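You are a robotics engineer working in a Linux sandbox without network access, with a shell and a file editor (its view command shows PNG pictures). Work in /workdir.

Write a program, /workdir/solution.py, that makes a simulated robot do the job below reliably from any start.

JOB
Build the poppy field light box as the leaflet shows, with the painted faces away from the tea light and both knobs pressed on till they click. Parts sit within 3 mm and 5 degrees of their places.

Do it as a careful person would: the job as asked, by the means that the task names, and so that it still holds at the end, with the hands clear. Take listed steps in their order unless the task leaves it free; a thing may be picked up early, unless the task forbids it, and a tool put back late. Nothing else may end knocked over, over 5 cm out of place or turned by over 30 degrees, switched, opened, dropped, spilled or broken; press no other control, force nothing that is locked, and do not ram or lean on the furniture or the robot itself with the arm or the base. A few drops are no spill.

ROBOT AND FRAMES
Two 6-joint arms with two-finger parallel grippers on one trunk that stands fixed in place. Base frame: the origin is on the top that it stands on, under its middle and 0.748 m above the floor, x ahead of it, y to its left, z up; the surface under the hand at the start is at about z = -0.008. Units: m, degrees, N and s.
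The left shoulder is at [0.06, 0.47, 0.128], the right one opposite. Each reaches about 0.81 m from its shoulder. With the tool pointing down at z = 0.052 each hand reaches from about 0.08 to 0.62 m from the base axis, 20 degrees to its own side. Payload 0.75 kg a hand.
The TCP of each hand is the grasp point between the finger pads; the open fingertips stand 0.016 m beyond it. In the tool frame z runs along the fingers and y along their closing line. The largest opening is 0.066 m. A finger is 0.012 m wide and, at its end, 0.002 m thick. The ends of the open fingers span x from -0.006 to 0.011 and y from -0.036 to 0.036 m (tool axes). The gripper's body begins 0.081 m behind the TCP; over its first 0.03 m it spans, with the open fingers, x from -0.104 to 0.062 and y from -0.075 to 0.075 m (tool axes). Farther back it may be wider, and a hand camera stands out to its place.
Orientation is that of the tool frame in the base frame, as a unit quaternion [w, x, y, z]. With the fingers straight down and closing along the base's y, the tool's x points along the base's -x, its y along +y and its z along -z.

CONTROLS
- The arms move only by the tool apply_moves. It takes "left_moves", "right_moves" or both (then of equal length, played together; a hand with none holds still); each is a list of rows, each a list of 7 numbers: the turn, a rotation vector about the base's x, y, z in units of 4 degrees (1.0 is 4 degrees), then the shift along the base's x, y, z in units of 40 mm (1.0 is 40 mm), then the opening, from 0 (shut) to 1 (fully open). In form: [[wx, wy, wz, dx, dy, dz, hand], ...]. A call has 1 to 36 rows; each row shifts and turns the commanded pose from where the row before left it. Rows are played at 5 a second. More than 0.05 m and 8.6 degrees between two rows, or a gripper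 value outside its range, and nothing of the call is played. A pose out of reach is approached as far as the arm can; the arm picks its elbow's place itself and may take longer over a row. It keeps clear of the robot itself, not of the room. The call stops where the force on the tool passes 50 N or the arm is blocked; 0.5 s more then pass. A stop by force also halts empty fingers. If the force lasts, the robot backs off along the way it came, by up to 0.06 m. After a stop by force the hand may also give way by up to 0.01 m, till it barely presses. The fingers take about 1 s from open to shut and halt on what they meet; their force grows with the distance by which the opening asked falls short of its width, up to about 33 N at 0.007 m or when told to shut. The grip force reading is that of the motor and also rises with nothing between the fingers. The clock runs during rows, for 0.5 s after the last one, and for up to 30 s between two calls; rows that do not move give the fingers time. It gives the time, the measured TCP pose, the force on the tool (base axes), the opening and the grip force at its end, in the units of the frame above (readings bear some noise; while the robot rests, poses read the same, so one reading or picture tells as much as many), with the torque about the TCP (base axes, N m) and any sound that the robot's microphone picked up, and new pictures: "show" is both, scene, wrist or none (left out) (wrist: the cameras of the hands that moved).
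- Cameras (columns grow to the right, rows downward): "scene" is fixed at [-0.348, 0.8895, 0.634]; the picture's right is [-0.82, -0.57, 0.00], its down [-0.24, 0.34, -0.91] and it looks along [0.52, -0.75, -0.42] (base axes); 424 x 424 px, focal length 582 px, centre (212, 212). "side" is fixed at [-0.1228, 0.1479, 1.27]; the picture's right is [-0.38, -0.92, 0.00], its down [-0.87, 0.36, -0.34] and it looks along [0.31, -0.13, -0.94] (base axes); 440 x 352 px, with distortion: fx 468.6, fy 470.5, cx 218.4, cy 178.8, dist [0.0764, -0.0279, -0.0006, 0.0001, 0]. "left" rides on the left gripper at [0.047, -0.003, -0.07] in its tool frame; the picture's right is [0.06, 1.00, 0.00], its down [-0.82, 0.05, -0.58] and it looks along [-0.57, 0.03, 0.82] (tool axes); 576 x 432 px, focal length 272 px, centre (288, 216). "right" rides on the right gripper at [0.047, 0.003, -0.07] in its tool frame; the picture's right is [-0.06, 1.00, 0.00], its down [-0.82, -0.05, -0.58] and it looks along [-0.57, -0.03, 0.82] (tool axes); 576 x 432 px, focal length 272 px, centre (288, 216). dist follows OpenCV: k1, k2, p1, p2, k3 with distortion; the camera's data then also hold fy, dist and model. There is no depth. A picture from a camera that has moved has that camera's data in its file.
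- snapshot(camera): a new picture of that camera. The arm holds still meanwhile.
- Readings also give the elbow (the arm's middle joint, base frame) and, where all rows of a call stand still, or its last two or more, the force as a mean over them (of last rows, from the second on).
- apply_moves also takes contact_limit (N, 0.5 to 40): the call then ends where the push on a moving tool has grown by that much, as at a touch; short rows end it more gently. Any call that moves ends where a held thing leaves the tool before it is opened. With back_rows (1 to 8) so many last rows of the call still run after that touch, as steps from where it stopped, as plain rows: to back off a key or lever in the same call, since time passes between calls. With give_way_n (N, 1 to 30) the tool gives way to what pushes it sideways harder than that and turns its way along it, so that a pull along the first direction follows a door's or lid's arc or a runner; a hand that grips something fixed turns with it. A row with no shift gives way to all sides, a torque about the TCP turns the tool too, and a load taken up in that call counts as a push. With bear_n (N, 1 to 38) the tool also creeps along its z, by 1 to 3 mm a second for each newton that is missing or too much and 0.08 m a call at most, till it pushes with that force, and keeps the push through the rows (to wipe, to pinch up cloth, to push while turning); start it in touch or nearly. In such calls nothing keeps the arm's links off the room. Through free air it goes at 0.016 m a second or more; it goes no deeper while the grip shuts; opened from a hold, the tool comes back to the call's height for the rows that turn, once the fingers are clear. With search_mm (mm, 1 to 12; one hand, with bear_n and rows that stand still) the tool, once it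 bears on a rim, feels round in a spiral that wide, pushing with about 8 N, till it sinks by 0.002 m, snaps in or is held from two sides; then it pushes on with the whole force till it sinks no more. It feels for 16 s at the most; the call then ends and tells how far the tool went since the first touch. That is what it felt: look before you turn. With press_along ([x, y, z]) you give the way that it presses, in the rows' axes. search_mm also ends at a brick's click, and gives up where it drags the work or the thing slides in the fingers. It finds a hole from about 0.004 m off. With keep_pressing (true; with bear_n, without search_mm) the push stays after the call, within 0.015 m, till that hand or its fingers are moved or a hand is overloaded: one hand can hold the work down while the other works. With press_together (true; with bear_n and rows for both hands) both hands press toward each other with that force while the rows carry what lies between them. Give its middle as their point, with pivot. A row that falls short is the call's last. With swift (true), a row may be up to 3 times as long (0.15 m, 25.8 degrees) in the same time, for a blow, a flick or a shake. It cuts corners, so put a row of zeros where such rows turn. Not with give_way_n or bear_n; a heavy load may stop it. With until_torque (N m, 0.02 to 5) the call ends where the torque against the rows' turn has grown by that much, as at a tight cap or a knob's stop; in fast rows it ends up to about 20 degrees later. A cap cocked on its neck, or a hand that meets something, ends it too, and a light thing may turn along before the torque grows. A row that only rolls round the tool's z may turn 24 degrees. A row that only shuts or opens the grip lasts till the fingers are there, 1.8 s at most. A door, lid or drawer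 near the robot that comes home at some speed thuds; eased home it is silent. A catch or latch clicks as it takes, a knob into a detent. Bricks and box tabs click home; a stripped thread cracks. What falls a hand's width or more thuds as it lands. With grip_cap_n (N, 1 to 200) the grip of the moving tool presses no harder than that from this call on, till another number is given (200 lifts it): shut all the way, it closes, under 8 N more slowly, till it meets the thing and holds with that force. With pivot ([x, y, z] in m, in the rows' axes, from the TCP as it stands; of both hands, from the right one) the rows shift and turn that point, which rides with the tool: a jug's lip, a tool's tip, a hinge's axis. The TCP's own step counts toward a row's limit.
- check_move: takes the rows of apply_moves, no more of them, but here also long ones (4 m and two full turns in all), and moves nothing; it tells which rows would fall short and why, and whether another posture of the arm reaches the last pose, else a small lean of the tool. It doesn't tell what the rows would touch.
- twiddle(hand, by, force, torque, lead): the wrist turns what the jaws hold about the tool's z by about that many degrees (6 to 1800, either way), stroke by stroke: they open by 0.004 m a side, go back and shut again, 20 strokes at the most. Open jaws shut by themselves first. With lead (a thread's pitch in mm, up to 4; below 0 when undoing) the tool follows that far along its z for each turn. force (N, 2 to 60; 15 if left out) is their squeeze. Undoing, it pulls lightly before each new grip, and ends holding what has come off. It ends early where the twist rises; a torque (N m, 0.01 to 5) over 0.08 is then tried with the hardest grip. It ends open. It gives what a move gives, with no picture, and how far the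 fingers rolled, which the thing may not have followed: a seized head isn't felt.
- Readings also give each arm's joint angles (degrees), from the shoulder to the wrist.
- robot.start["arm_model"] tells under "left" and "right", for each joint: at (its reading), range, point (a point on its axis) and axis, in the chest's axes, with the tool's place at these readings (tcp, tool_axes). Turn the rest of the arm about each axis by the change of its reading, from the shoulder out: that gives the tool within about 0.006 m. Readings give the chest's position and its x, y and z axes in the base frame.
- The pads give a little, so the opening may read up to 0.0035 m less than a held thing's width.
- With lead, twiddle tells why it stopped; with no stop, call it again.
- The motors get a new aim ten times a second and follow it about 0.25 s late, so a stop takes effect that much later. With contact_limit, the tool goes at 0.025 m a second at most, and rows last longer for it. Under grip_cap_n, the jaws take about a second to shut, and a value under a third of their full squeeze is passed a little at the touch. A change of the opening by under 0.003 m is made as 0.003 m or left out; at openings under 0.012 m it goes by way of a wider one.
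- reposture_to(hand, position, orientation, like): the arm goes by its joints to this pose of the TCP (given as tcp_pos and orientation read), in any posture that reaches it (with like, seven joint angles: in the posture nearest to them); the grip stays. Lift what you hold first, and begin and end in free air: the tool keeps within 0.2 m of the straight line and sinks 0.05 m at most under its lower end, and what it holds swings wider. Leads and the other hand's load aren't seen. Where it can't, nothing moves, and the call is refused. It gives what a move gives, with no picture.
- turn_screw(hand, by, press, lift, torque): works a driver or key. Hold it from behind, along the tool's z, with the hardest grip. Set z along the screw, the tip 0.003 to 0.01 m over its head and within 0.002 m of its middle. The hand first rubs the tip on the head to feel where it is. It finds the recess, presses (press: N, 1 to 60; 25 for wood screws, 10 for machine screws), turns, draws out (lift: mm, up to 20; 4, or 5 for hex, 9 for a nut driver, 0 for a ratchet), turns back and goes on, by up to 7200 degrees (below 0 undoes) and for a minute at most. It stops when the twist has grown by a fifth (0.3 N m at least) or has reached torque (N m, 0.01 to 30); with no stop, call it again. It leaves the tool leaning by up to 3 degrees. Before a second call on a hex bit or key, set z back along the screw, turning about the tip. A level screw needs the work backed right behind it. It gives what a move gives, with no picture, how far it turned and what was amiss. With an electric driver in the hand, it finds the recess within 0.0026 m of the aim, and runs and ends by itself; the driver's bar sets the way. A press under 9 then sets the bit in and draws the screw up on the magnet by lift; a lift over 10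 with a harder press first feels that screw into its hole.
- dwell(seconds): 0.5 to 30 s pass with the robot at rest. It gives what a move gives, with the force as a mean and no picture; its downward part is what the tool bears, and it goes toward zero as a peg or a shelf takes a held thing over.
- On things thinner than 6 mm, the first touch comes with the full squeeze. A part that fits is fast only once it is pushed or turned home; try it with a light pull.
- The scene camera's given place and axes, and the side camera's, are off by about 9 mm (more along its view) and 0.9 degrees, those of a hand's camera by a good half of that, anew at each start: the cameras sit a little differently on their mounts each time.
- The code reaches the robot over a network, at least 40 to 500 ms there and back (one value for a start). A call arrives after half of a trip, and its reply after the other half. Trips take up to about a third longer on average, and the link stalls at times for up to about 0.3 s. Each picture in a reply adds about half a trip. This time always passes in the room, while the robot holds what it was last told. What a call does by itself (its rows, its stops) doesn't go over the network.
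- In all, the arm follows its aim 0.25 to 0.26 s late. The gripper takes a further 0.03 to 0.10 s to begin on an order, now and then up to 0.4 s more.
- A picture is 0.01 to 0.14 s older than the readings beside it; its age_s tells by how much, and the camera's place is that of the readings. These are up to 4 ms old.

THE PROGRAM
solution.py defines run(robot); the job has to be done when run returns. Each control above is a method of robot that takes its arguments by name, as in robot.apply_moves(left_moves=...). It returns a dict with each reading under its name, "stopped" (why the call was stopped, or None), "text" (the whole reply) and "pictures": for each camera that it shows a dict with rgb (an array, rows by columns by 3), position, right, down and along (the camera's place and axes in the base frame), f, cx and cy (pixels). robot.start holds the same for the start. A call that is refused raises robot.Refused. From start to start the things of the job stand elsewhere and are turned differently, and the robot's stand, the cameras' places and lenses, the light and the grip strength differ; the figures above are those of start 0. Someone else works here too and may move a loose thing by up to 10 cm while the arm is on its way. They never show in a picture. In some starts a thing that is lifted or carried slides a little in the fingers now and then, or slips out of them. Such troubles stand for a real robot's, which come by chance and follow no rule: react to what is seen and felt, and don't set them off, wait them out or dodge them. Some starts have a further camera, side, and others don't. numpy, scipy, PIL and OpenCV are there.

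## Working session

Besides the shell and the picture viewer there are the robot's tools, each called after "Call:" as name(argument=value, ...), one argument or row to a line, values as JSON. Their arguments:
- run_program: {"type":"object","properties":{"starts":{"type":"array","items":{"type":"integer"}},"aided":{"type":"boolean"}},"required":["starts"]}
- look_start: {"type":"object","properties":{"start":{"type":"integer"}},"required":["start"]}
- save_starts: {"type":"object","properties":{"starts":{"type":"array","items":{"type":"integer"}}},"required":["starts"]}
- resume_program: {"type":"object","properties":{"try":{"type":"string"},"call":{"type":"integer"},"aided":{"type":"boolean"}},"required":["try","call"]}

Start 0 reads:
clock: 0.0
left_tcp_pos: [0.3842, 0.1609, 0.2059]
left_orientation: [-0.006, 0.003, 1.0, 0.006]
left_force: [0.5, -1.0, 0.2]
left_ft_torque: [-0.04, 0.01, -0.05]
left_gripper_width: 0.066
left_finger_force: 0.0
left_joint angles: [43.6, 18.4, 0.0, 69.3, 0.0, 93.2, 43.3]
left_elbow: [0.17, 0.3649, 0.3939]
right_tcp_pos: [0.3233, -0.1417, 0.2534]
right_orientation: [-0.005, -0.002, 1.0, -0.006]
right_force: [-0.1, 0.0, 0.2]
right_ft_torque: [0.03, 0.01, -0.01]
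right_gripper_width: 0.066
right_finger_force: 0.1
right_joint angles: [51.3, 13.5, 0.0, 67.5, 0.0, 100.0, 51.0]
right_elbow: [0.1401, -0.3699, 0.4061]
chest position: [0.0001, 0.0001, 0.128]
chest axes: [[1.0, -0.0005, 0.0], [0.0005, 1.0, 0.0], [0.0, 0.0, 1.0]]
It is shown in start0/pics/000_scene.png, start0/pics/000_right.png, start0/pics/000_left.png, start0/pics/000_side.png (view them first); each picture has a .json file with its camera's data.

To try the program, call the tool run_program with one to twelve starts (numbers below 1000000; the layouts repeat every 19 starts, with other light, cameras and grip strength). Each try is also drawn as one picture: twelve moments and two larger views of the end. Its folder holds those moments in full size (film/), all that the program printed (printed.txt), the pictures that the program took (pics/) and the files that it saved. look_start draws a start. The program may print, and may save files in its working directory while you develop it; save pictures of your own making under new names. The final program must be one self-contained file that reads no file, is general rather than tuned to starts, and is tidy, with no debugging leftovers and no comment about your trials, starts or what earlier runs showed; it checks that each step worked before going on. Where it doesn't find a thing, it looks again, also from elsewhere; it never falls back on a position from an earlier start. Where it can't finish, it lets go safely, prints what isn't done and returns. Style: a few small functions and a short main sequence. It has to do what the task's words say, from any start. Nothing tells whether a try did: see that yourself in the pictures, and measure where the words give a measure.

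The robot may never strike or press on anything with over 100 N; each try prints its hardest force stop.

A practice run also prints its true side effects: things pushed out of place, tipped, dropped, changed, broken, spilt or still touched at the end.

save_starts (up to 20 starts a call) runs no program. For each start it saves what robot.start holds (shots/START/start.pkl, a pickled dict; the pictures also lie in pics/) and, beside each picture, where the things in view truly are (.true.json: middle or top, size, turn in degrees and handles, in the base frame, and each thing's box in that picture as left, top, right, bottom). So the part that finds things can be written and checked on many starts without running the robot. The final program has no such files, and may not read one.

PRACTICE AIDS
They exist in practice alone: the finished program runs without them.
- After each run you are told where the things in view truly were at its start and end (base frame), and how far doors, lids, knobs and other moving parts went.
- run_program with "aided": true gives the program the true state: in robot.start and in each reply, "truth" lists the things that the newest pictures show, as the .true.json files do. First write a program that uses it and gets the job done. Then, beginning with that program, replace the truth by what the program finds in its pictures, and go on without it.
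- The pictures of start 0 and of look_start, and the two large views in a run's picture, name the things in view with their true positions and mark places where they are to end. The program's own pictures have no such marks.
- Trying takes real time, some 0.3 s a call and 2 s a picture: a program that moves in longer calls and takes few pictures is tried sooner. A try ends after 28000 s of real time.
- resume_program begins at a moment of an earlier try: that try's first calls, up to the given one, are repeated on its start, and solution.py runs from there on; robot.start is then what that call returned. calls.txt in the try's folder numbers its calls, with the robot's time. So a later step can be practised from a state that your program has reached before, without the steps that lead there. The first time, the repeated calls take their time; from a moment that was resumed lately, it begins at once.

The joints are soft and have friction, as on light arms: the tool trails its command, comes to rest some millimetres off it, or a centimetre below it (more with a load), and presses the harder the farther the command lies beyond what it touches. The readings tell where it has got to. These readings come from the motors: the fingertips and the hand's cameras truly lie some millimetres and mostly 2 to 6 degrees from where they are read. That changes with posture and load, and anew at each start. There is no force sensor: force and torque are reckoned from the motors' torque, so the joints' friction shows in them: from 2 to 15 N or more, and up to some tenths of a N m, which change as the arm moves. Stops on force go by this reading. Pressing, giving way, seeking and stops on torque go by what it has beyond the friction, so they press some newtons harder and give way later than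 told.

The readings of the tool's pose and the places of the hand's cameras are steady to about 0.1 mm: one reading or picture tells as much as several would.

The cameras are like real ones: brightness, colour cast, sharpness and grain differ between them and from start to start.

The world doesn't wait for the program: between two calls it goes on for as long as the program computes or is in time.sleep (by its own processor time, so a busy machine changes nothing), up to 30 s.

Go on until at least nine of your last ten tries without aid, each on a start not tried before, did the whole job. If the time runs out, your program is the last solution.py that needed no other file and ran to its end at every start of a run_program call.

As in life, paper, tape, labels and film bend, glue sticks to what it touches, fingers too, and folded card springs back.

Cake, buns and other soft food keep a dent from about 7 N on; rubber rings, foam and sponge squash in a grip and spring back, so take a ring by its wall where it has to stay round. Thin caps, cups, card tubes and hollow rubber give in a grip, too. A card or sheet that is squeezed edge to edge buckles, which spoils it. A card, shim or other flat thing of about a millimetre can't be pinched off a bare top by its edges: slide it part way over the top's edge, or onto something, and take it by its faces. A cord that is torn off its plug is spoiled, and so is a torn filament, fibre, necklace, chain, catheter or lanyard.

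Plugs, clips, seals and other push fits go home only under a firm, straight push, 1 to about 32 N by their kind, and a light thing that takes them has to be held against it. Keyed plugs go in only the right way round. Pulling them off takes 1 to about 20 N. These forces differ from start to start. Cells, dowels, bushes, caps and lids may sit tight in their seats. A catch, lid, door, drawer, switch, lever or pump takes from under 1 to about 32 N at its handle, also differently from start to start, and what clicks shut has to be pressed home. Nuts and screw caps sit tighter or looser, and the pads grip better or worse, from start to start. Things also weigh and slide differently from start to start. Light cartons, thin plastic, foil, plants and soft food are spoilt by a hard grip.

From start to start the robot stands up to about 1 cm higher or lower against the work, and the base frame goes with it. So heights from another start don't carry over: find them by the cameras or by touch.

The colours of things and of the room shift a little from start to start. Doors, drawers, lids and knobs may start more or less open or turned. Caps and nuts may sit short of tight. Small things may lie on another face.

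```bash
cd /workdir; ls -laR . | head -50; cat start0/pics/*.json; nproc; python3 -V
```

```text
.:
total 16
drwxr-xr-x  4 agent agent 4096 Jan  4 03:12 .
drwxr-xr-x 22 root  root  4096 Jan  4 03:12 ..
drwxr-xr-x  2 agent agent 4096 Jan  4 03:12 pics
drwxr-xr-x  3 agent agent 4096 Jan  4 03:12 start0

./pics:
total 8
drwxr-xr-x 2 agent agent 4096 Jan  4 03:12 .
drwxr-xr-x 4 agent agent 4096 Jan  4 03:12 ..

./start0:
total 12
drwxr-xr-x 3 agent agent 4096 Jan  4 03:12 .
drwxr-xr-x 4 agent agent 4096 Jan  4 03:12 ..
drwxr-xr-x 2 agent agent 4096 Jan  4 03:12 pics

./start0/pics:
total 1292
drwxr-xr-x 2 agent agent   4096 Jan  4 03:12 .
drwxr-xr-x 3 agent agent   4096 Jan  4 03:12 ..
-rw-r--r-- 1 agent agent    198 Jan  1  1970 000_left.json
-rw-r--r-- 1 agent agent 354583 Jan  1  1970 000_left.png
-rw-r--r-- 1 agent agent    200 Jan  1  1970 000_right.json
-rw-r--r-- 1 agent agent 392836 Jan  1  1970 000_right.png
-rw-r--r-- 1 agent agent    197 Jan  1  1970 000_scene.json
-rw-r--r-- 1 agent agent 298940 Jan  1  1970 000_scene.png
-rw-r--r-- 1 agent agent    275 Jan  1  1970 000_side.json
-rw-r--r-- 1 agent agent 247641 Jan  1  1970 000_side.png
{"position": [0.3377, 0.1585, 0.2765], "right": [-0.0544, 0.9985, 0.0117], "down": [0.8241, 0.0383, 0.5651], "along": [0.5639, 0.0405, -0.8249], "f": 272.0, "cx": 288.0, "cy": 216.0, "age_s": 0.085}{"position": [0.2763, -0.1383, 0.3238], "right": [0.0557, 0.9984, -0.0132], "down": [0.823, -0.0385, 0.5666], "along": [0.5652, -0.0424, -0.8239], "f": 272.0, "cx": 288.0, "cy": 216.0, "age_s": 0.096}{"position": [-0.348, 0.8895, 0.634], "right": [-0.8211, -0.5708, 0.0], "down": [-0.239, 0.3439, -0.9081], "along": [0.5184, -0.7456, -0.4188], "f": 582.5, "cx": 212.0, "cy": 212.0, "age_s": 0.095}{"position": [-0.1228, 0.1479, 1.27], "right":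 [-0.384, -0.9233, 0.0], "down": [-0.8696, 0.3617, -0.336], "along": [0.3103, -0.1291, -0.9418], "f": 468.6, "cx": 218.4, "cy": 178.8, "fy": 470.5, "dist": [0.0764, -0.0279, -0.0006, 0.0001, 0], "model": "radial", "age_s": 0.081}2
Python 3.13.15
```

View /workdir/start0/pics/000_scene.png

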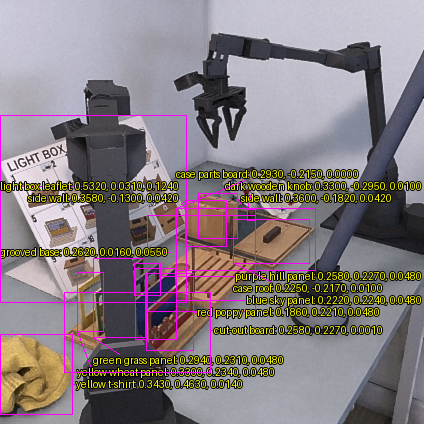

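View /workdir/start0/pics/000_right.png

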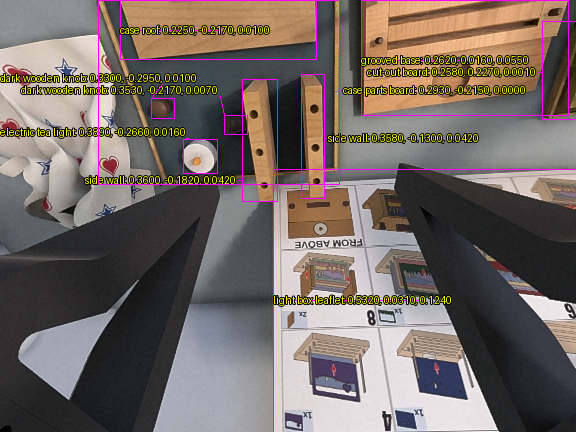

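View /workdir/start0/pics/000_left.png

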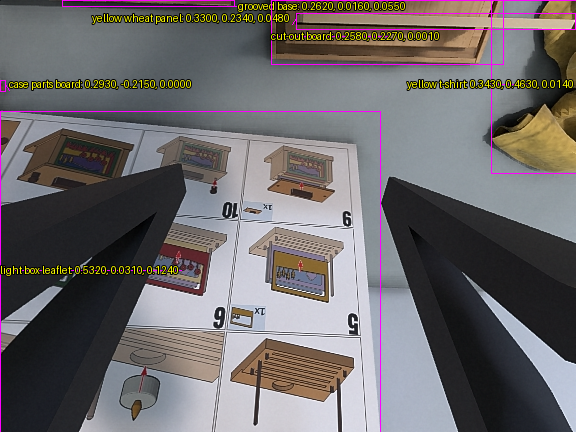

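View /workdir/start0/pics/000_side.png

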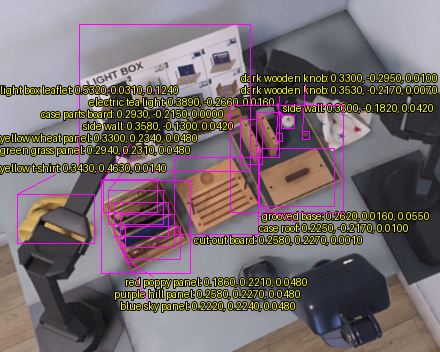

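Call:
save_starts(
  starts=[0,1,2,3,4,5,6,7,8,9,10,11,12,13,14,15,16,17,18],
)

```text
shots/0: start.pkl, pics/000_scene.true.json, pics/000_right.true.json, pics/000_left.true.json, pics/000_side.true.json
shots/1: start.pkl, pics/000_scene.true.json, pics/000_right.true.json, pics/000_left.true.json, pics/000_side.true.json
shots/2: start.pkl, pics/000_scene.true.json, pics/000_right.true.json, pics/000_left.true.json, pics/000_side.true.json
shots/3: start.pkl, pics/000_scene.true.json, pics/000_right.true.json, pics/000_left.true.json, pics/000_side.true.json
shots/4: start.pkl, pics/000_scene.true.json, pics/000_right.true.json, pics/000_left.true.json, pics/000_side.true.json
shots/5: start.pkl, pics/000_scene.true.json, pics/000_right.true.json, pics/000_left.true.json, pics/000_side.true.json
shots/6: start.pkl, pics/000_scene.true.json, pics/000_right.true.json, pics/000_left.true.json, pics/000_side.true.json
shots/7: start.pkl, pics/000_scene.true.json, pics/000_right.true.json, pics/000_left.true.json, pics/000_side.true.json
shots/8: start.pkl, pics/000_scene.true.json, pics/000_right.true.json, pics/000_left.true.json, pics/000_side.true.json
shots/9: start.pkl, pics/000_scene.true.json, pics/000_right.true.json, pics/000_left.true.json, pics/000_side.true.json
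shots/10: start.pkl, pics/000_scene.true.json, pics/000_right.true.json, pics/000_left.true.json, pics/000_side.true.json
shots/11: start.pkl, pics/000_scene.true.json, pics/000_right.true.json, pics/000_left.true.json, pics/000_side.true.json
shots/12: start.pkl, pics/000_scene.true.json, pics/000_right.true.json, pics/000_left.true.json, pics/000_side.true.json
shots/13: start.pkl, pics/000_scene.true.json, pics/000_right.true.json, pics/000_left.true.json, pics/000_side.true.json
shots/14: start.pkl, pics/000_scene.true.json, pics/000_right.true.json, pics/000_left.true.json, pics/000_side.true.json
shots/15: start.pkl, pics/000_scene.true.json, pics/000_right.true.json, pics/000_left.true.json, pics/000_side.true.json
shots/16: start.pkl, pics/000_scene.true.json, pics/000_right.true.json, pics/000_left.true.json, pics/000_side.true.json
shots/17: start.pkl, pics/000_scene.true.json, pics/000_right.true.json, pics/000_left.true.json, pics/000_side.true.json
shots/18: start.pkl, pics/000_scene.true.json, pics/000_right.true.json, pics/000_left.true.json, pics/000_side.true.json
```

Call:
look_start(
  start=1,
)

```text
clock: 0.0
left_tcp_pos: [0.285, 0.0449, 0.2639]
left_orientation: [-0.004, 0.003, 1.0, 0.009]
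left_force: [-0.5, 1.2, -1.7]
left_ft_torque: [-0.07, -0.03, 0.03]
left_gripper_width: 0.0659
left_finger_force: 0.1
left_joint angles: [62.1, 30.9, 0.0, 37.8, 0.0, 112.4, 61.8]
left_elbow: [0.156, 0.2882, 0.355]
right_tcp_pos: [0.3225, -0.2637, 0.2437]
right_orientation: [-0.007, -0.003, 1.0, -0.003]
right_force: [0.0, -0.6, 0.3]
right_ft_torque: [-0.04, 0.02, -0.03]
right_gripper_width: 0.0659
right_finger_force: 0.1
right_joint angles: [38.0, -4.3, 0.0, 92.0, 0.2, 93.1, 37.7]
right_elbow: [0.089, -0.4471, 0.4319]
chest position: [0.0002, -0.0, 0.1279]
chest axes: [[1.0, 0.0, 0.0], [0.0, 1.0, 0.0], [0.0, 0.0, 1.0]]
pictures: runs/002_start1/pics/000_scene.png, runs/002_start1/pics/000_right.png, runs/002_start1/pics/000_left.png, runs/002_start1/pics/000_side.png
```

```bash
cd /workdir; cat shots/0/pics/000_side.true.json | python3 -m json.tool --compact | sed 's/},/},\n/g'; echo; cat shots/0/pics/000_right.true.json; python3 -c "
import pickle
d=pickle.load(open('shots/0/start.pkl','rb'))
for k,v in d.items():
    if k=='pictures':
        for c,p in v.items(): print(c,{a:(b if a!='rgb' else b.shape) for a,b in p.items()})
    else: print(k,repr(v))
"; ls shots/*/pics | head -40; pip list 2>/dev/null
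```

```text
{"time_s":0.0,"things":[{"name":"grooved base","centre":[0.262,0.016,0.055],"size":[0.184,0.158,0.126],"yaw":-85.0,"tilt":0,"foot_top_z":[-0.008,0.118],"box":[174,157,258,234]},
{"name":"green grass panel","centre":[0.294,0.231,0.048],"size":[0.14,0.004,0.1],"yaw":-85.0,"tilt":0,"foot_top_z":[-0.002,0.098],"box":[108,190,163,224]},
{"name":"red poppy panel","centre":[0.186,0.221,0.048],"size":[0.14,0.004,0.1],"yaw":-85.0,"tilt":0,"foot_top_z":[-0.002,0.098],"box":[125,226,180,259]},
{"name":"yellow wheat panel","centre":[0.33,0.234,0.048],"size":[0.14,0.004,0.1],"yaw":-85.0,"tilt":0,"foot_top_z":[-0.002,0.098],"box":[103,179,157,212]},
{"name":"purple hill panel","centre":[0.258,0.227,0.048],"size":[0.14,0.004,0.1],"yaw":-85.0,"tilt":0,"foot_top_z":[-0.002,0.098],"box":[114,202,168,236]},
{"name":"blue sky panel","centre":[0.222,0.224,0.048],"size":[0.14,0.004,0.1],"yaw":-85.0,"tilt":0,"foot_top_z":[-0.002,0.098],"box":[120,214,174,247]},
{"name":"side wall","centre":[0.358,-0.13,0.042],"size":[0.014,0.104,0.089],"yaw":-88.0,"tilt":0,"foot_top_z":[-0.002,0.086],"box":[240,119,262,164]},
{"name":"side wall","centre":[0.36,-0.182,0.042],"size":[0.014,0.104,0.089],"yaw":-88.0,"tilt":0,"foot_top_z":[-0.002,0.086],"box":[256,112,279,157]},
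{"name":"case roof","centre":[0.225,-0.217,0.01],"size":[0.184,0.108,0.025],"yaw":-88.0,"tilt":0,"foot_top_z":[-0.002,0.023],"box":[259,148,334,206]},
{"name":"electric tea light","centre":[0.389,-0.266,0.016],"size":[0.038,0.038,0.037],"yaw":-88.0,"tilt":0,"foot_top_z":[-0.002,0.035],"box":[281,115,294,128]},
{"name":"dark wooden knob","centre":[0.353,-0.217,0.007],"size":[0.02,0.02,0.025],"yaw":97.0,"tilt":83,"foot_top_z":[-0.004,0.019],"box":[276,133,282,141]},
{"name":"dark wooden knob","centre":[0.33,-0.295,0.01],"size":[0.02,0.02,0.025],"yaw":-88.0,"tilt":0,"foot_top_z":[-0.002,0.023],"box":[302,131,309,139]},
{"name":"light box leaflet","centre":[0.532,0.031,0.124],"size":[0.42,0.193,0.265],"yaw":-89.0,"tilt":0,"foot_top_z":[-0.008,0.257],"box":[79,24,250,171]},
{"name":"cut-out board","centre":[0.258,0.227,0.001],"size":[0.18,0.2,0.018],"yaw":-85.0,"tilt":0,"foot_top_z":[-0.008,0.01],"box":[101,180,190,273]},
{"name":"case parts board","centre":[0.293,-0.215,0.0],"size":[0.23,0.26,0.016],"yaw":-88.0,"tilt":0,"foot_top_z":[-0.008,0.008],"box":[230,105,343,212]},
{"name":"yellow t-shirt","centre":[0.343,0.463,0.014],"corners":[[0.272,0.51,0.01],[0.272,0.38,-0.005],[0.41,0.375,0.001],[0.375,0.539,0.007]],"top_z":0.06,"own_corners":[[0.317,0.414,-0.007],[0.285,0.474,-0.007],[0.312,0.51,-0.007],[0.414,0.387,-0.007]],"lies_open":0.29,"neck":[0.334,0.491,0.022],"box":[17,194,94,243]}]}

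{"time_s": 0.0, "things": [{"name": "grooved base", "centre": [0.262, 0.016, 0.055], "size": [0.184, 0.158, 0.126], "yaw": -85.0, "tilt": 0, "foot_top_z": [-0.008, 0.118], "box": [361, 0, 568, 115]}, {"name": "green grass panel", "centre": [0.294, 0.231, 0.048], "size": [0.14, 0.004, 0.1], "yaw": -85.0, "tilt": 0, "foot_top_z": [-0.002, 0.098]}, {"name": "red poppy panel", "centre": [0.186, 0.221, 0.048], "size": [0.14, 0.004, 0.1], "yaw": -85.0, "tilt": 0, "foot_top_z": [-0.002, 0.098]}, {"name": "yellow wheat panel", "centre": [0.33, 0.234, 0.048], "size": [0.14, 0.004, 0.1], "yaw": -85.0, "tilt": 0, "foot_top_z": [-0.002, 0.098]}, {"name": "purple hill panel", "centre": [0.258, 0.227, 0.048], "size": [0.14, 0.004, 0.1], "yaw": -85.0, "tilt": 0, "foot_top_z": [-0.002, 0.098]}, {"name": "blue sky panel", "centre": [0.222, 0.224, 0.048], "size": [0.14, 0.004, 0.1], "yaw": -85.0, "tilt": 0, "foot_top_z": [-0.002, 0.098]}, {"name": "side wall", "centre": [0.358, -0.13, 0.042], "size": [0.014, 0.104, 0.089], "yaw": -88.0, "tilt": 0, "foot_top_z": [-0.002, 0.086], "box": [301, 74, 324, 198]}, {"name": "side wall", "centre": [0.36, -0.182, 0.042], "size": [0.014, 0.104, 0.089], "yaw": -88.0, "tilt": 0, "foot_top_z": [-0.002, 0.086], "box": [242, 79, 277, 201]}, {"name": "case roof", "centre": [0.225, -0.217, 0.01], "size": [0.184, 0.108, 0.025], "yaw": -88.0, "tilt": 0, "foot_top_z": [-0.002, 0.023], "box": [120, 0, 316, 59]}, {"name": "electric tea light", "centre": [0.389, -0.266, 0.016], "size": [0.038, 0.038, 0.037], "yaw": -88.0, "tilt": 0, "foot_top_z": [-0.002, 0.035], "box": [183, 139, 217, 173]}, {"name": "dark wooden knob", "centre": [0.353, -0.217, 0.007], "size": [0.02, 0.02, 0.025], "yaw": 97.0, "tilt": 83, "foot_top_z": [-0.004, 0.019], "box": [224, 115, 247, 134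]}, {"name": "dark wooden knob", "centre": [0.33, -0.295, 0.01], "size": [0.02, 0.02, 0.025], "yaw": -88.0, "tilt": 0, "foot_top_z": [-0.002, 0.023], "box": [151, 98, 174, 118]}, {"name": "light box leaflet", "centre": [0.532, 0.031, 0.124], "size": [0.42, 0.193, 0.265], "yaw": -89.0, "tilt": 0, "foot_top_z": [-0.008, 0.257], "box": [273, 169, 576, 432]}, {"name": "cut-out board", "centre": [0.258, 0.227, 0.001], "size": [0.18, 0.2, 0.018], "yaw": -85.0, "tilt": 0, "foot_top_z": [-0.008, 0.01], "box": [542, 21, 576, 119]}, {"name": "case parts board", "centre": [0.293, -0.215, 0.0], "size": [0.23, 0.26, 0.016], "yaw": -88.0, "tilt": 0, "foot_top_z": [-0.008, 0.008], "box": [98, 0, 339, 184]}, {"name": "yellow t-shirt", "centre": [0.343, 0.463, 0.014], "corners": [[0.272, 0.51, 0.01], [0.272, 0.38, -0.005], [0.41, 0.375, 0.001], [0.375, 0.539, 0.007]], "top_z": 0.06, "own_corners": [[0.317, 0.414, -0.007], [0.285, 0.474, -0.007], [0.312, 0.51, -0.007], [0.414, 0.387, -0.007]], "lies_open": 0.29, "neck": [0.334, 0.491, 0.022]}]}stopped None
text 'clock: 0.0\nleft_tcp_pos: [0.3842, 0.1609, 0.2059]\nleft_orientation: [-0.006, 0.003, 1.0, 0.006]\nleft_force: [0.5, -1.0, 0.2]\nleft_ft_torque: [-0.04, 0.01, -0.05]\nleft_gripper_width: 0.066\nleft_finger_force: 0.0\nleft_joint angles: [43.6, 18.4, 0.0, 69.3, 0.0, 93.2, 43.3]\nleft_elbow: [0.17, 0.3649, 0.3939]\nright_tcp_pos: [0.3233, -0.1417, 0.2534]\nright_orientation: [-0.005, -0.002, 1.0, -0.006]\nright_force: [-0.1, 0.0, 0.2]\nright_ft_torque: [0.03, 0.01, -0.01]\nright_gripper_width: 0.066\nright_finger_force: 0.1\nright_joint angles: [51.3, 13.5, 0.0, 67.5, 0.0, 100.0, 51.0]\nright_elbow: [0.1401, -0.3699, 0.4061]\nchest position: [0.0001, 0.0001, 0.128]\nchest axes: [[1.0, -0.0005, 0.0], [0.0005, 1.0, 0.0], [0.0, 0.0, 1.0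]]'
clock 0.0
left_tcp_pos [0.3842, 0.1609, 0.2059]
left_orientation [-0.006, 0.003, 1.0, 0.006]
left_force [0.5, -1.0, 0.2]
left_ft_torque [-0.04, 0.01, -0.05]
left_gripper_width 0.066
left_finger_force 0.0
left_joint angles [43.6, 18.4, 0.0, 69.3, 0.0, 93.2, 43.3]
left_elbow [0.17, 0.3649, 0.3939]
right_tcp_pos [0.3233, -0.1417, 0.2534]
right_orientation [-0.005, -0.002, 1.0, -0.006]
right_force [-0.1, 0.0, 0.2]
right_ft_torque [0.03, 0.01, -0.01]
right_gripper_width 0.066
right_finger_force 0.1
right_joint angles [51.3, 13.5, 0.0, 67.5, 0.0, 100.0, 51.0]
right_elbow [0.1401, -0.3699, 0.4061]
chest position [0.0001, 0.0001, 0.128]
chest axes [[1.0, -0.0005, 0.0], [0.0005, 1.0, 0.0], [0.0, 0.0, 1.0]]
scene {'position': array([-0.348 ,  0.8895,  0.634 ]), 'right': array([-0.8211, -0.5708,  0.    ]), 'down': array([-0.239 ,  0.3439, -0.9081]), 'along': array([ 0.5184, -0.7456, -0.4188]), 'f': 582.5, 'cx': 212.0, 'cy': 212.0, 'age_s': 0.095, 'rgb': (424, 424, 3)}
right {'position': array([ 0.2763, -0.1383,  0.3238]), 'right': array([ 0.0557,  0.9984, -0.0132]), 'down': array([ 0.823 , -0.0385,  0.5666]), 'along': array([ 0.5652, -0.0424, -0.8239]), 'f': 272.0, 'cx': 288.0, 'cy': 216.0, 'age_s': 0.096, 'rgb': (432, 576, 3)}
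left {'position': array([0.3377, 0.1585, 0.2765]), 'right': array([-0.0544,  0.9985,  0.0117]), 'down': array([0.8241, 0.0383, 0.5651]), 'along': array([ 0.5639,  0.0405, -0.8249]), 'f': 272.0, 'cx': 288.0, 'cy': 216.0, 'age_s': 0.085, 'rgb': (432, 576, 3)}
side {'position': array([-0.1228,  0.1479,  1.27  ]), 'right': array([-0.384 , -0.9233,  0.    ]), 'down': array([-0.8696,  0.3617, -0.336 ]), 'along': array([ 0.3103, -0.1291, -0.9418]), 'f': 468.6, 'cx': 218.4, 'cy': 178.8, 'fy': 470.5, 'dist': array([ 0.0764, -0.0279, -0.0006,  0.0001,  0.    ]), 'model': 'radial', 'age_s': 0.081, 'rgb': (352, 440, 3)}
arm_model {'left': {'at': [43.63, 18.43, 0.0, 69.33, 0.01, 93.22, 43.29], 'range': [[-175.0, 175.0], [-104.0, 70.0], [0.0, 0.0], [2.0, 178.0], [-175.0, 175.0], [-105.0, 126.0], [-175.0, 175.0]], 'point': [[0.06, 0.47, -0.048], [0.06, 0.47, 0.0], [0.06, 0.47, 0.0], [0.1695, 0.3656, 0.2658], [0.3142, 0.2277, 0.2736], [0.3865, 0.1587, 0.2775], [0.3852, 0.1599, 0.1728]], 'axis': [[0.0, 0.0, -1.0], [0.69, 0.7238, 0.0], [0.0, 0.0, 0.0], [0.69, 0.7238, 0.0], [-0.7232, 0.6895, -0.039], [0.69, 0.7238, -0.0001], [0.0125, -0.0118, 0.9999]], 'slides': [False, False, False, False, False, False, False], 'tcp': [0.3841, 0.1611, 0.0778], 'tool_axes': [[-0.9999, 0.0051, 0.0118], [0.0052, 0.9999, 0.0117], [-0.0118, 0.0118, -0.9999]]}, 'right': {'at': [51.27, 13.46, 0.0, 67.49, 0.05, 99.95, 50.99], 'range': [[-175.0, 175.0], [-104.0, 70.0], [0.0, 0.0], [2.0, 178.0], [-175.0, 175.0], [-105.0, 126.0], [-175.0, 175.0]], 'point': [[0.06, -0.47, -0.048], [0.06, -0.47, 0.0], [0.06, -0.47, 0.0], [0.1399, -0.3703, 0.2779], [0.2635, -0.2163, 0.3094], [0.3253, -0.1392, 0.3251], [0.3242, -0.1405, 0.2204]], 'axis': [[0.0, 0.0, 1.0], [-0.7801, 0.6257, 0.0], [0.0, 0.0, 0.0], [-0.7801, 0.6257, 0.0],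 [0.6179, 0.7704, 0.1572], [-0.7802, 0.6256, 0.0008], [-0.0105, -0.0119, -0.9999]], 'slides': [False, False, False, False, False, False, False], 'tcp': [0.3233, -0.1416, 0.1254], 'tool_axes': [[-0.9999, -0.0042, 0.0098], [-0.0043, 0.9999, -0.0118], [-0.0097, -0.0119, -0.9999]]}}
shots/0/pics:
000_left.json
000_left.png
000_left.true.json
000_right.json
000_right.png
000_right.true.json
000_scene.json
000_scene.png
000_scene.true.json
000_side.json
000_side.png
000_side.true.json

shots/1/pics:
000_left.json
000_left.png
000_left.true.json
000_right.json
000_right.png
000_right.true.json
000_scene.json
000_scene.png
000_scene.true.json
000_side.json
000_side.png
000_side.true.json

shots/10/pics:
000_left.json
000_left.png
000_left.true.json
000_right.json
000_right.png
000_right.true.json
000_scene.json
000_scene.png
000_scene.true.json
000_side.json
000_side.png
```

View /workdir/runs/002_start1/pics/000_scene.png

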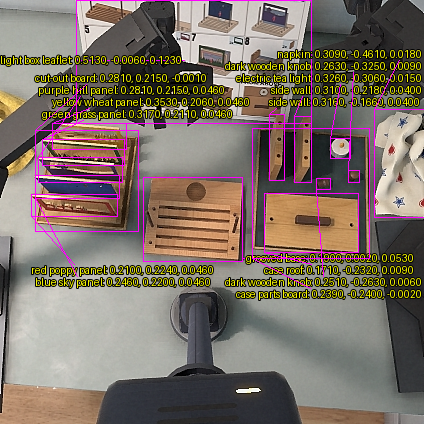

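View /workdir/runs/002_start1/pics/000_left.png

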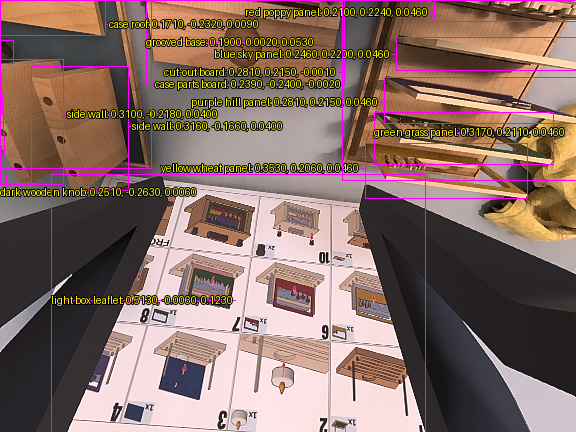

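```bash
cd /workdir; mkdir -p dev; cat > dev/survey.py <<'E'
import pickle, json, glob, numpy as np, cv2
for s in range(19):
    d=pickle.load(open(f'shots/{s}/start.pkl','rb'))
    T={}
    for f in glob.glob(f'shots/{s}/pics/*.true.json'):
        for t in json.load(open(f))['things']:
            T[(t['name'],tuple(t['centre']))]=t
    print('== start',s,'L',d['left_tcp_pos'],'R',d['right_tcp_pos'],[(c,np.round(p['position'],2).tolist(),p['f'],p['rgb'].shape[:2]) for c,p in d['pictures'].items() if c in('scene','side')])
    for k in sorted(T):
        t=T[k]; print('   ',t['name'],t['centre'],t.get('size'),t.get('yaw'),t.get('tilt'),t.get('foot_top_z'))
E
python3 dev/survey.py > dev/survey.txt; grep '==' dev/survey.txt; head -75 dev/survey.txt | tail -57
```

```text
== start 0 L [0.3842, 0.1609, 0.2059] R [0.3233, -0.1417, 0.2534] [('scene', [-0.35, 0.89, 0.63], 582.5, (424, 424)), ('side', [-0.12, 0.15, 1.27], 468.6, (352, 440))]
== start 1 L [0.285, 0.0449, 0.2639] R [0.3225, -0.2637, 0.2437] [('scene', [-0.06, -0.01, 0.97], 494.4, (424, 424)), ('side', [-0.43, 0.96, 1.26], 468.6, (352, 440))]
== start 2 L [0.3502, 0.0419, 0.2119] R [0.2985, -0.189, 0.304] [('scene', [-0.27, 0.55, 0.35], 485.3, (424, 424)), ('side', [0.04, -0.09, 0.96], 467.3, (352, 440))]
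== start 3 L [0.338, 0.0991, 0.2128] R [0.3539, -0.2216, 0.2455] [('scene', [-0.09, -0.0, 0.64], 215.6, (424, 424)), ('side', [-0.09, 0.01, 0.96], 468.6, (352, 440))]
== start 4 L [0.3373, 0.0994, 0.2069] R [0.3036, -0.1809, 0.2612] [('scene', [-0.01, -0.04, 0.99], 514.7, (424, 424)), ('side', [-0.28, 0.64, 0.4], 468.6, (352, 440))]
== start 5 L [0.3372, 0.1019, 0.2094] R [0.3666, -0.2451, 0.2097] [('scene', [-0.35, 0.86, 0.62], 582.5, (424, 424)), ('side', [0.1, -0.05, 0.96], 468.6, (352, 440))]
== start 6 L [0.3454, 0.0664, 0.209] R [0.2837, -0.2109, 0.2843] [('scene', [-0.24, 0.09, 1.27], 582.5, (424, 424)), ('side', [0.35, 0.19, 0.94], 386.9, (352, 440))]
== start 7 L [0.3404, 0.0916, 0.2498] R [0.3138, -0.1609, 0.2471] [('scene', [-0.32, 0.6, 0.48], 522.7, (424, 424)), ('side', [-0.07, 0.19, 0.95], 464.0, (352, 440))]
== start 8 L [0.3408, 0.0891, 0.2081] R [0.2951, -0.1936, 0.2815] [('scene', [-0.59, 0.65, 0.61], 582.5, (424, 424)), ('side', [-0.01, 0.05, 0.96], 442.4, (352, 440))]
== start 9 L [0.3318, 0.1188, 0.2629] R [0.3054, -0.1766, 0.2877] [('scene', [-0.21, 0.63, 0.48], 582.5, (424, 424)), ('side', [-0.07, -0.01, 0.96], 465.3, (352, 440))]
== start 10 L [0.3384, 0.0985, 0.2109] R [0.357, -0.2148, 0.2116] [('scene', [-0.35, 0.57, 0.43], 513.8, (424, 424)), ('side', [-0.04, -0.25, 0.95], 468.6, (352, 440))]
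== start 11 L [0.3347, 0.1082, 0.2083] R [0.3622, -0.2057, 0.2092] [('scene', [-0.09, 0.17, 1.29], 582.5, (424, 424)), ('side', [0.44, 0.18, 0.96], 385.1, (352, 440))]
== start 12 L [0.3848, 0.1592, 0.2051] R [0.3665, -0.1981, 0.2053] [('scene', [-0.23, 0.58, 0.49], 582.5, (424, 424)), ('side', [-0.02, 0.09, 0.94], 468.6, (352, 440))]
== start 13 L [0.2799, 0.0684, 0.2653] R [0.3716, -0.1879, 0.2103] [('scene', [-0.28, 0.95, 0.59], 582.5, (424, 424)), ('side', [-0.07, 0.01, 0.95], 468.6, (352, 440))]
== start 14 L [0.3311, 0.12, 0.2119] R [0.3096, -0.1694, 0.2791] [('scene', [0.06, 0.79, 0.39], 550.3, (424, 424)), ('side', [-0.06, -0.07, 0.96], 466.5, (352, 440))]
== start 15 L [0.3392, 0.0966, 0.2349] R [0.3108, -0.1675, 0.2531] [('scene', [-0.23, 0.58, 0.51], 564.4, (424, 424)), ('side', [0.27, 0.25, 0.98], 385.4, (352, 440))]
== start 16 L [0.342, 0.0842, 0.2094] R [0.3186, -0.1512, 0.2103] [('scene', [-0.32, 0.47, 0.52], 507.6, (424, 424)), ('side', [-0.17, -0.0, 1.29], 468.6, (352, 440))]
== start 17 L [0.3488, 0.0489, 0.2099] R [0.2839, -0.2105, 0.2915] [('scene', [-0.35, 0.86, 0.53], 582.5, (424, 424)), ('side', [-0.36, 0.96, 1.18], 468.6, (352, 440))]
== start 18 L [0.3458, 0.0682, 0.2108] R [0.2916, -0.1993, 0.2996] [('scene', [-0.55, 0.76, 0.62], 582.5, (424, 424)), ('side', [-1.12, 1.18, 1.23], 468.6, (352, 440))]
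    blue sky panel [0.246, 0.22, 0.046] [0.14, 0.004, 0.1] -97.0 0 [-0.004, 0.096]
    case parts board [0.239, -0.24, -0.002] [0.23, 0.26, 0.016] -97.0 0 [-0.01, 0.006]
    case roof [0.171, -0.232, 0.009] [0.184, 0.108, 0.025] -97.0 0 [-0.004, 0.021]
    cut-out board [0.281, 0.215, -0.001] [0.18, 0.2, 0.018] -97.0 0 [-0.01, 0.008]
    dark wooden knob [0.251, -0.263, 0.006] [0.02, 0.02, 0.025] 105.0 83 [-0.006, 0.017]
    dark wooden knob [0.263, -0.325, 0.009] [0.02, 0.02, 0.025] -97.0 0 [-0.004, 0.021]
    electric tea light [0.326, -0.306, 0.015] [0.038, 0.038, 0.037] -97.0 0 [-0.004, 0.033]
    green grass panel [0.317, 0.211, 0.046] [0.14, 0.004, 0.1] -97.0 0 [-0.004, 0.096]
    grooved base [0.19, 0.002, 0.053] [0.184, 0.158, 0.126] -97.0 0 [-0.01, 0.116]
    light box leaflet [0.513, -0.006, 0.123] [0.42, 0.193, 0.265] -97.0 0 [-0.01, 0.255]
    napkin [0.309, -0.461, 0.018] None None None None
    purple hill panel [0.281, 0.215, 0.046] [0.14, 0.004, 0.1] -97.0 0 [-0.004, 0.096]
    red poppy panel [0.21, 0.224, 0.046] [0.14, 0.004, 0.1] -97.0 0 [-0.004, 0.096]
    side wall [0.31, -0.218, 0.04] [0.014, 0.104, 0.089] -97.0 0 [-0.004, 0.085]
    side wall [0.316, -0.166, 0.04] [0.014, 0.104, 0.089] -97.0 0 [-0.004, 0.085]
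    yellow wheat panel [0.353, 0.206, 0.046] [0.14, 0.004, 0.1] -97.0 0 [-0.004, 0.096]
== start 2 L [0.3502, 0.0419, 0.2119] R [0.2985, -0.189, 0.304] [('scene', [-0.27, 0.55, 0.35], 485.3, (424, 424)), ('side', [0.04, -0.09, 0.96], 467.3, (352, 440))]
    blue sky panel [0.285, 0.181, 0.054] [0.14, 0.004, 0.1] -98.0 0 [0.004, 0.104]
    case parts board [0.288, -0.264, 0.006] [0.23, 0.26, 0.016] -96.0 0 [-0.002, 0.014]
    case roof [0.22, -0.256, 0.016] [0.184, 0.108, 0.025] -96.0 0 [0.004, 0.029]
    cut-out board [0.321, 0.176, 0.007] [0.18, 0.2, 0.018] -98.0 0 [-0.002, 0.016]
    dark wooden knob [0.305, -0.311, 0.013] [0.02, 0.02, 0.025] -173.0 83 [0.002, 0.025]
    dark wooden knob [0.312, -0.349, 0.016] [0.02, 0.02, 0.025] -96.0 0 [0.004, 0.029]
    electric tea light [0.358, -0.299, 0.022] [0.038, 0.038, 0.037] -61.0 0 [0.004, 0.041]
    green grass panel [0.356, 0.171, 0.054] [0.14, 0.004, 0.1] -98.0 0 [0.004, 0.104]
    grooved base [0.262, -0.038, 0.061] [0.184, 0.158, 0.126] 0.0 0 [-0.002, 0.124]
    light box leaflet [0.56, -0.046, 0.13] [0.42, 0.193, 0.265] -95.0 0 [-0.002, 0.263]
    purple hill panel [0.321, 0.176, 0.054] [0.14, 0.004, 0.1] -98.0 0 [0.004, 0.104]
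    red poppy panel [0.249, 0.186, 0.054] [0.14, 0.004, 0.1] -98.0 0 [0.004, 0.104]
    side wall [0.359, -0.242, 0.048] [0.014, 0.104, 0.089] -96.0 0 [0.004, 0.092]
    side wall [0.365, -0.19, 0.048] [0.014, 0.104, 0.089] -96.0 0 [0.004, 0.092]
    yellow t-shirt [0.437, 0.399, 0.02] None None None None
    yellow wheat panel [0.392, 0.166, 0.054] [0.14, 0.004, 0.1] -98.0 0 [0.004, 0.104]
== start 3 L [0.338, 0.0991, 0.2128] R [0.3539, -0.2216, 0.2455] [('scene', [-0.09, -0.0, 0.64], 215.6, (424, 424)), ('side', [-0.09, 0.01, 0.96], 468.6, (352, 440))]
    blue sky panel [0.21, 0.202, 0.054] [0.14, 0.004, 0.1] -89.0 0 [0.004, 0.104]
    case parts board [0.276, -0.249, 0.006] [0.23, 0.26, 0.016] -89.0 0 [-0.002, 0.014]
    case roof [0.208, -0.25, 0.016] [0.184, 0.108, 0.025] -89.0 0 [0.004, 0.029]
    cut-out board [0.246, 0.203, 0.007] [0.18, 0.2, 0.018] -89.0 0 [-0.002, 0.016]
    dark wooden knob [0.311, -0.276, 0.016] [0.02, 0.02, 0.025] -89.0 0 [0.004, 0.029]
    dark wooden knob [0.312, -0.33, 0.016] [0.02, 0.02, 0.025] -89.0 0 [0.004, 0.029]
    electric tea light [0.371, -0.302, 0.022] [0.038, 0.038, 0.037] -89.0 0 [0.004, 0.041]
    green grass panel [0.282, 0.203, 0.054] [0.14, 0.004, 0.1] -89.0 0 [0.004, 0.104]
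    grooved base [0.181, -0.006, 0.061] [0.184, 0.158, 0.126] 169.0 0 [-0.002, 0.124]
    light box leaflet [0.52, -0.053, 0.131] [0.42, 0.193, 0.265] -89.0 0 [-0.002, 0.263]
    napkin [0.377, -0.458, 0.025] None None None None
    purple hill panel [0.246, 0.203, 0.054] [0.14, 0.004, 0.1] -89.0 0 [0.004, 0.104]
    red poppy panel [0.174, 0.201, 0.054] [0.14, 0.004, 0.1] -89.0 0 [0.004, 0.104]
    side wall [0.342, -0.165, 0.048] [0.014, 0.104, 0.089] -89.0 0 [0.004, 0.093]
    side wall [0.343, -0.217, 0.048] [0.014, 0.104, 0.089] -89.0 0 [0.004, 0.093]
    yellow wheat panel [0.318, 0.204, 0.054] [0.14, 0.004, 0.1] -89.0 0 [0.004, 0.104]
== start 4 L [0.3373, 0.0994, 0.2069] R [0.3036, -0.1809, 0.2612] [('scene', [-0.01, -0.04, 0.99], 514.7, (424, 424)), ('side', [-0.28, 0.64, 0.4], 468.6, (352, 440))]
    blue sky panel [0.222, 0.217, 0.048] [0.14, 0.004, 0.1] -95.0 0 [-0.002, 0.098]
    case parts board [0.236, -0.24, 0.0] [0.23, 0.26, 0.016] -95.0 0 [-0.008, 0.008]
    case roof [0.168, -0.235, 0.01] [0.184, 0.108, 0.025] -95.0 0 [-0.002, 0.023]
    cut-out board [0.258, 0.214, 0.001] [0.18, 0.2, 0.018] -95.0 0 [-0.008, 0.01]
    dark wooden knob [0.26, -0.25, 0.007] [0.02, 0.02, 0.025] 112.0 83 [-0.004, 0.019]
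    dark wooden knob [0.266, -0.289, 0.007] [0.02, 0.02, 0.025] 160.0 83 [-0.004, 0.019]
```

```bash
cd /workdir; cat > dev/mont.py <<'E'
import pickle, numpy as np, cv2
ims=[]
for s in range(19):
    d=pickle.load(open(f'shots/{s}/start.pkl','rb'))
    im=d['pictures']['scene']['rgb'][:,:,::-1]
    h,w=im.shape[:2]; k=400/max(h,w)
    im=cv2.resize(im,None,fx=k,fy=k,interpolation=cv2.INTER_AREA)
    c=np.zeros((400,400,3),np.uint8); c[:im.shape[0],:im.shape[1]]=im
    cv2.putText(c,str(s),(5,25),0,0.8,(0,255,255),2)
    ims.append(c)
ims.append(np.zeros_like(c))
cv2.imwrite('dev/m.png',np.vstack([np.hstack(ims[i*5:i*5+5]) for i in range(4)]))
E
python3 dev/mont.py; pip list 2>/dev/null; python3 -c "import cv2,scipy,numpy;print(cv2.__version__,scipy.__version__,numpy.__version__)"; free -g
```

```text
4.12.0 1.16.1 2.3.5
               total        used        free      shared  buff/cache   available
Mem:               3           0           3           0           0           3
Swap:              0           0           0
```

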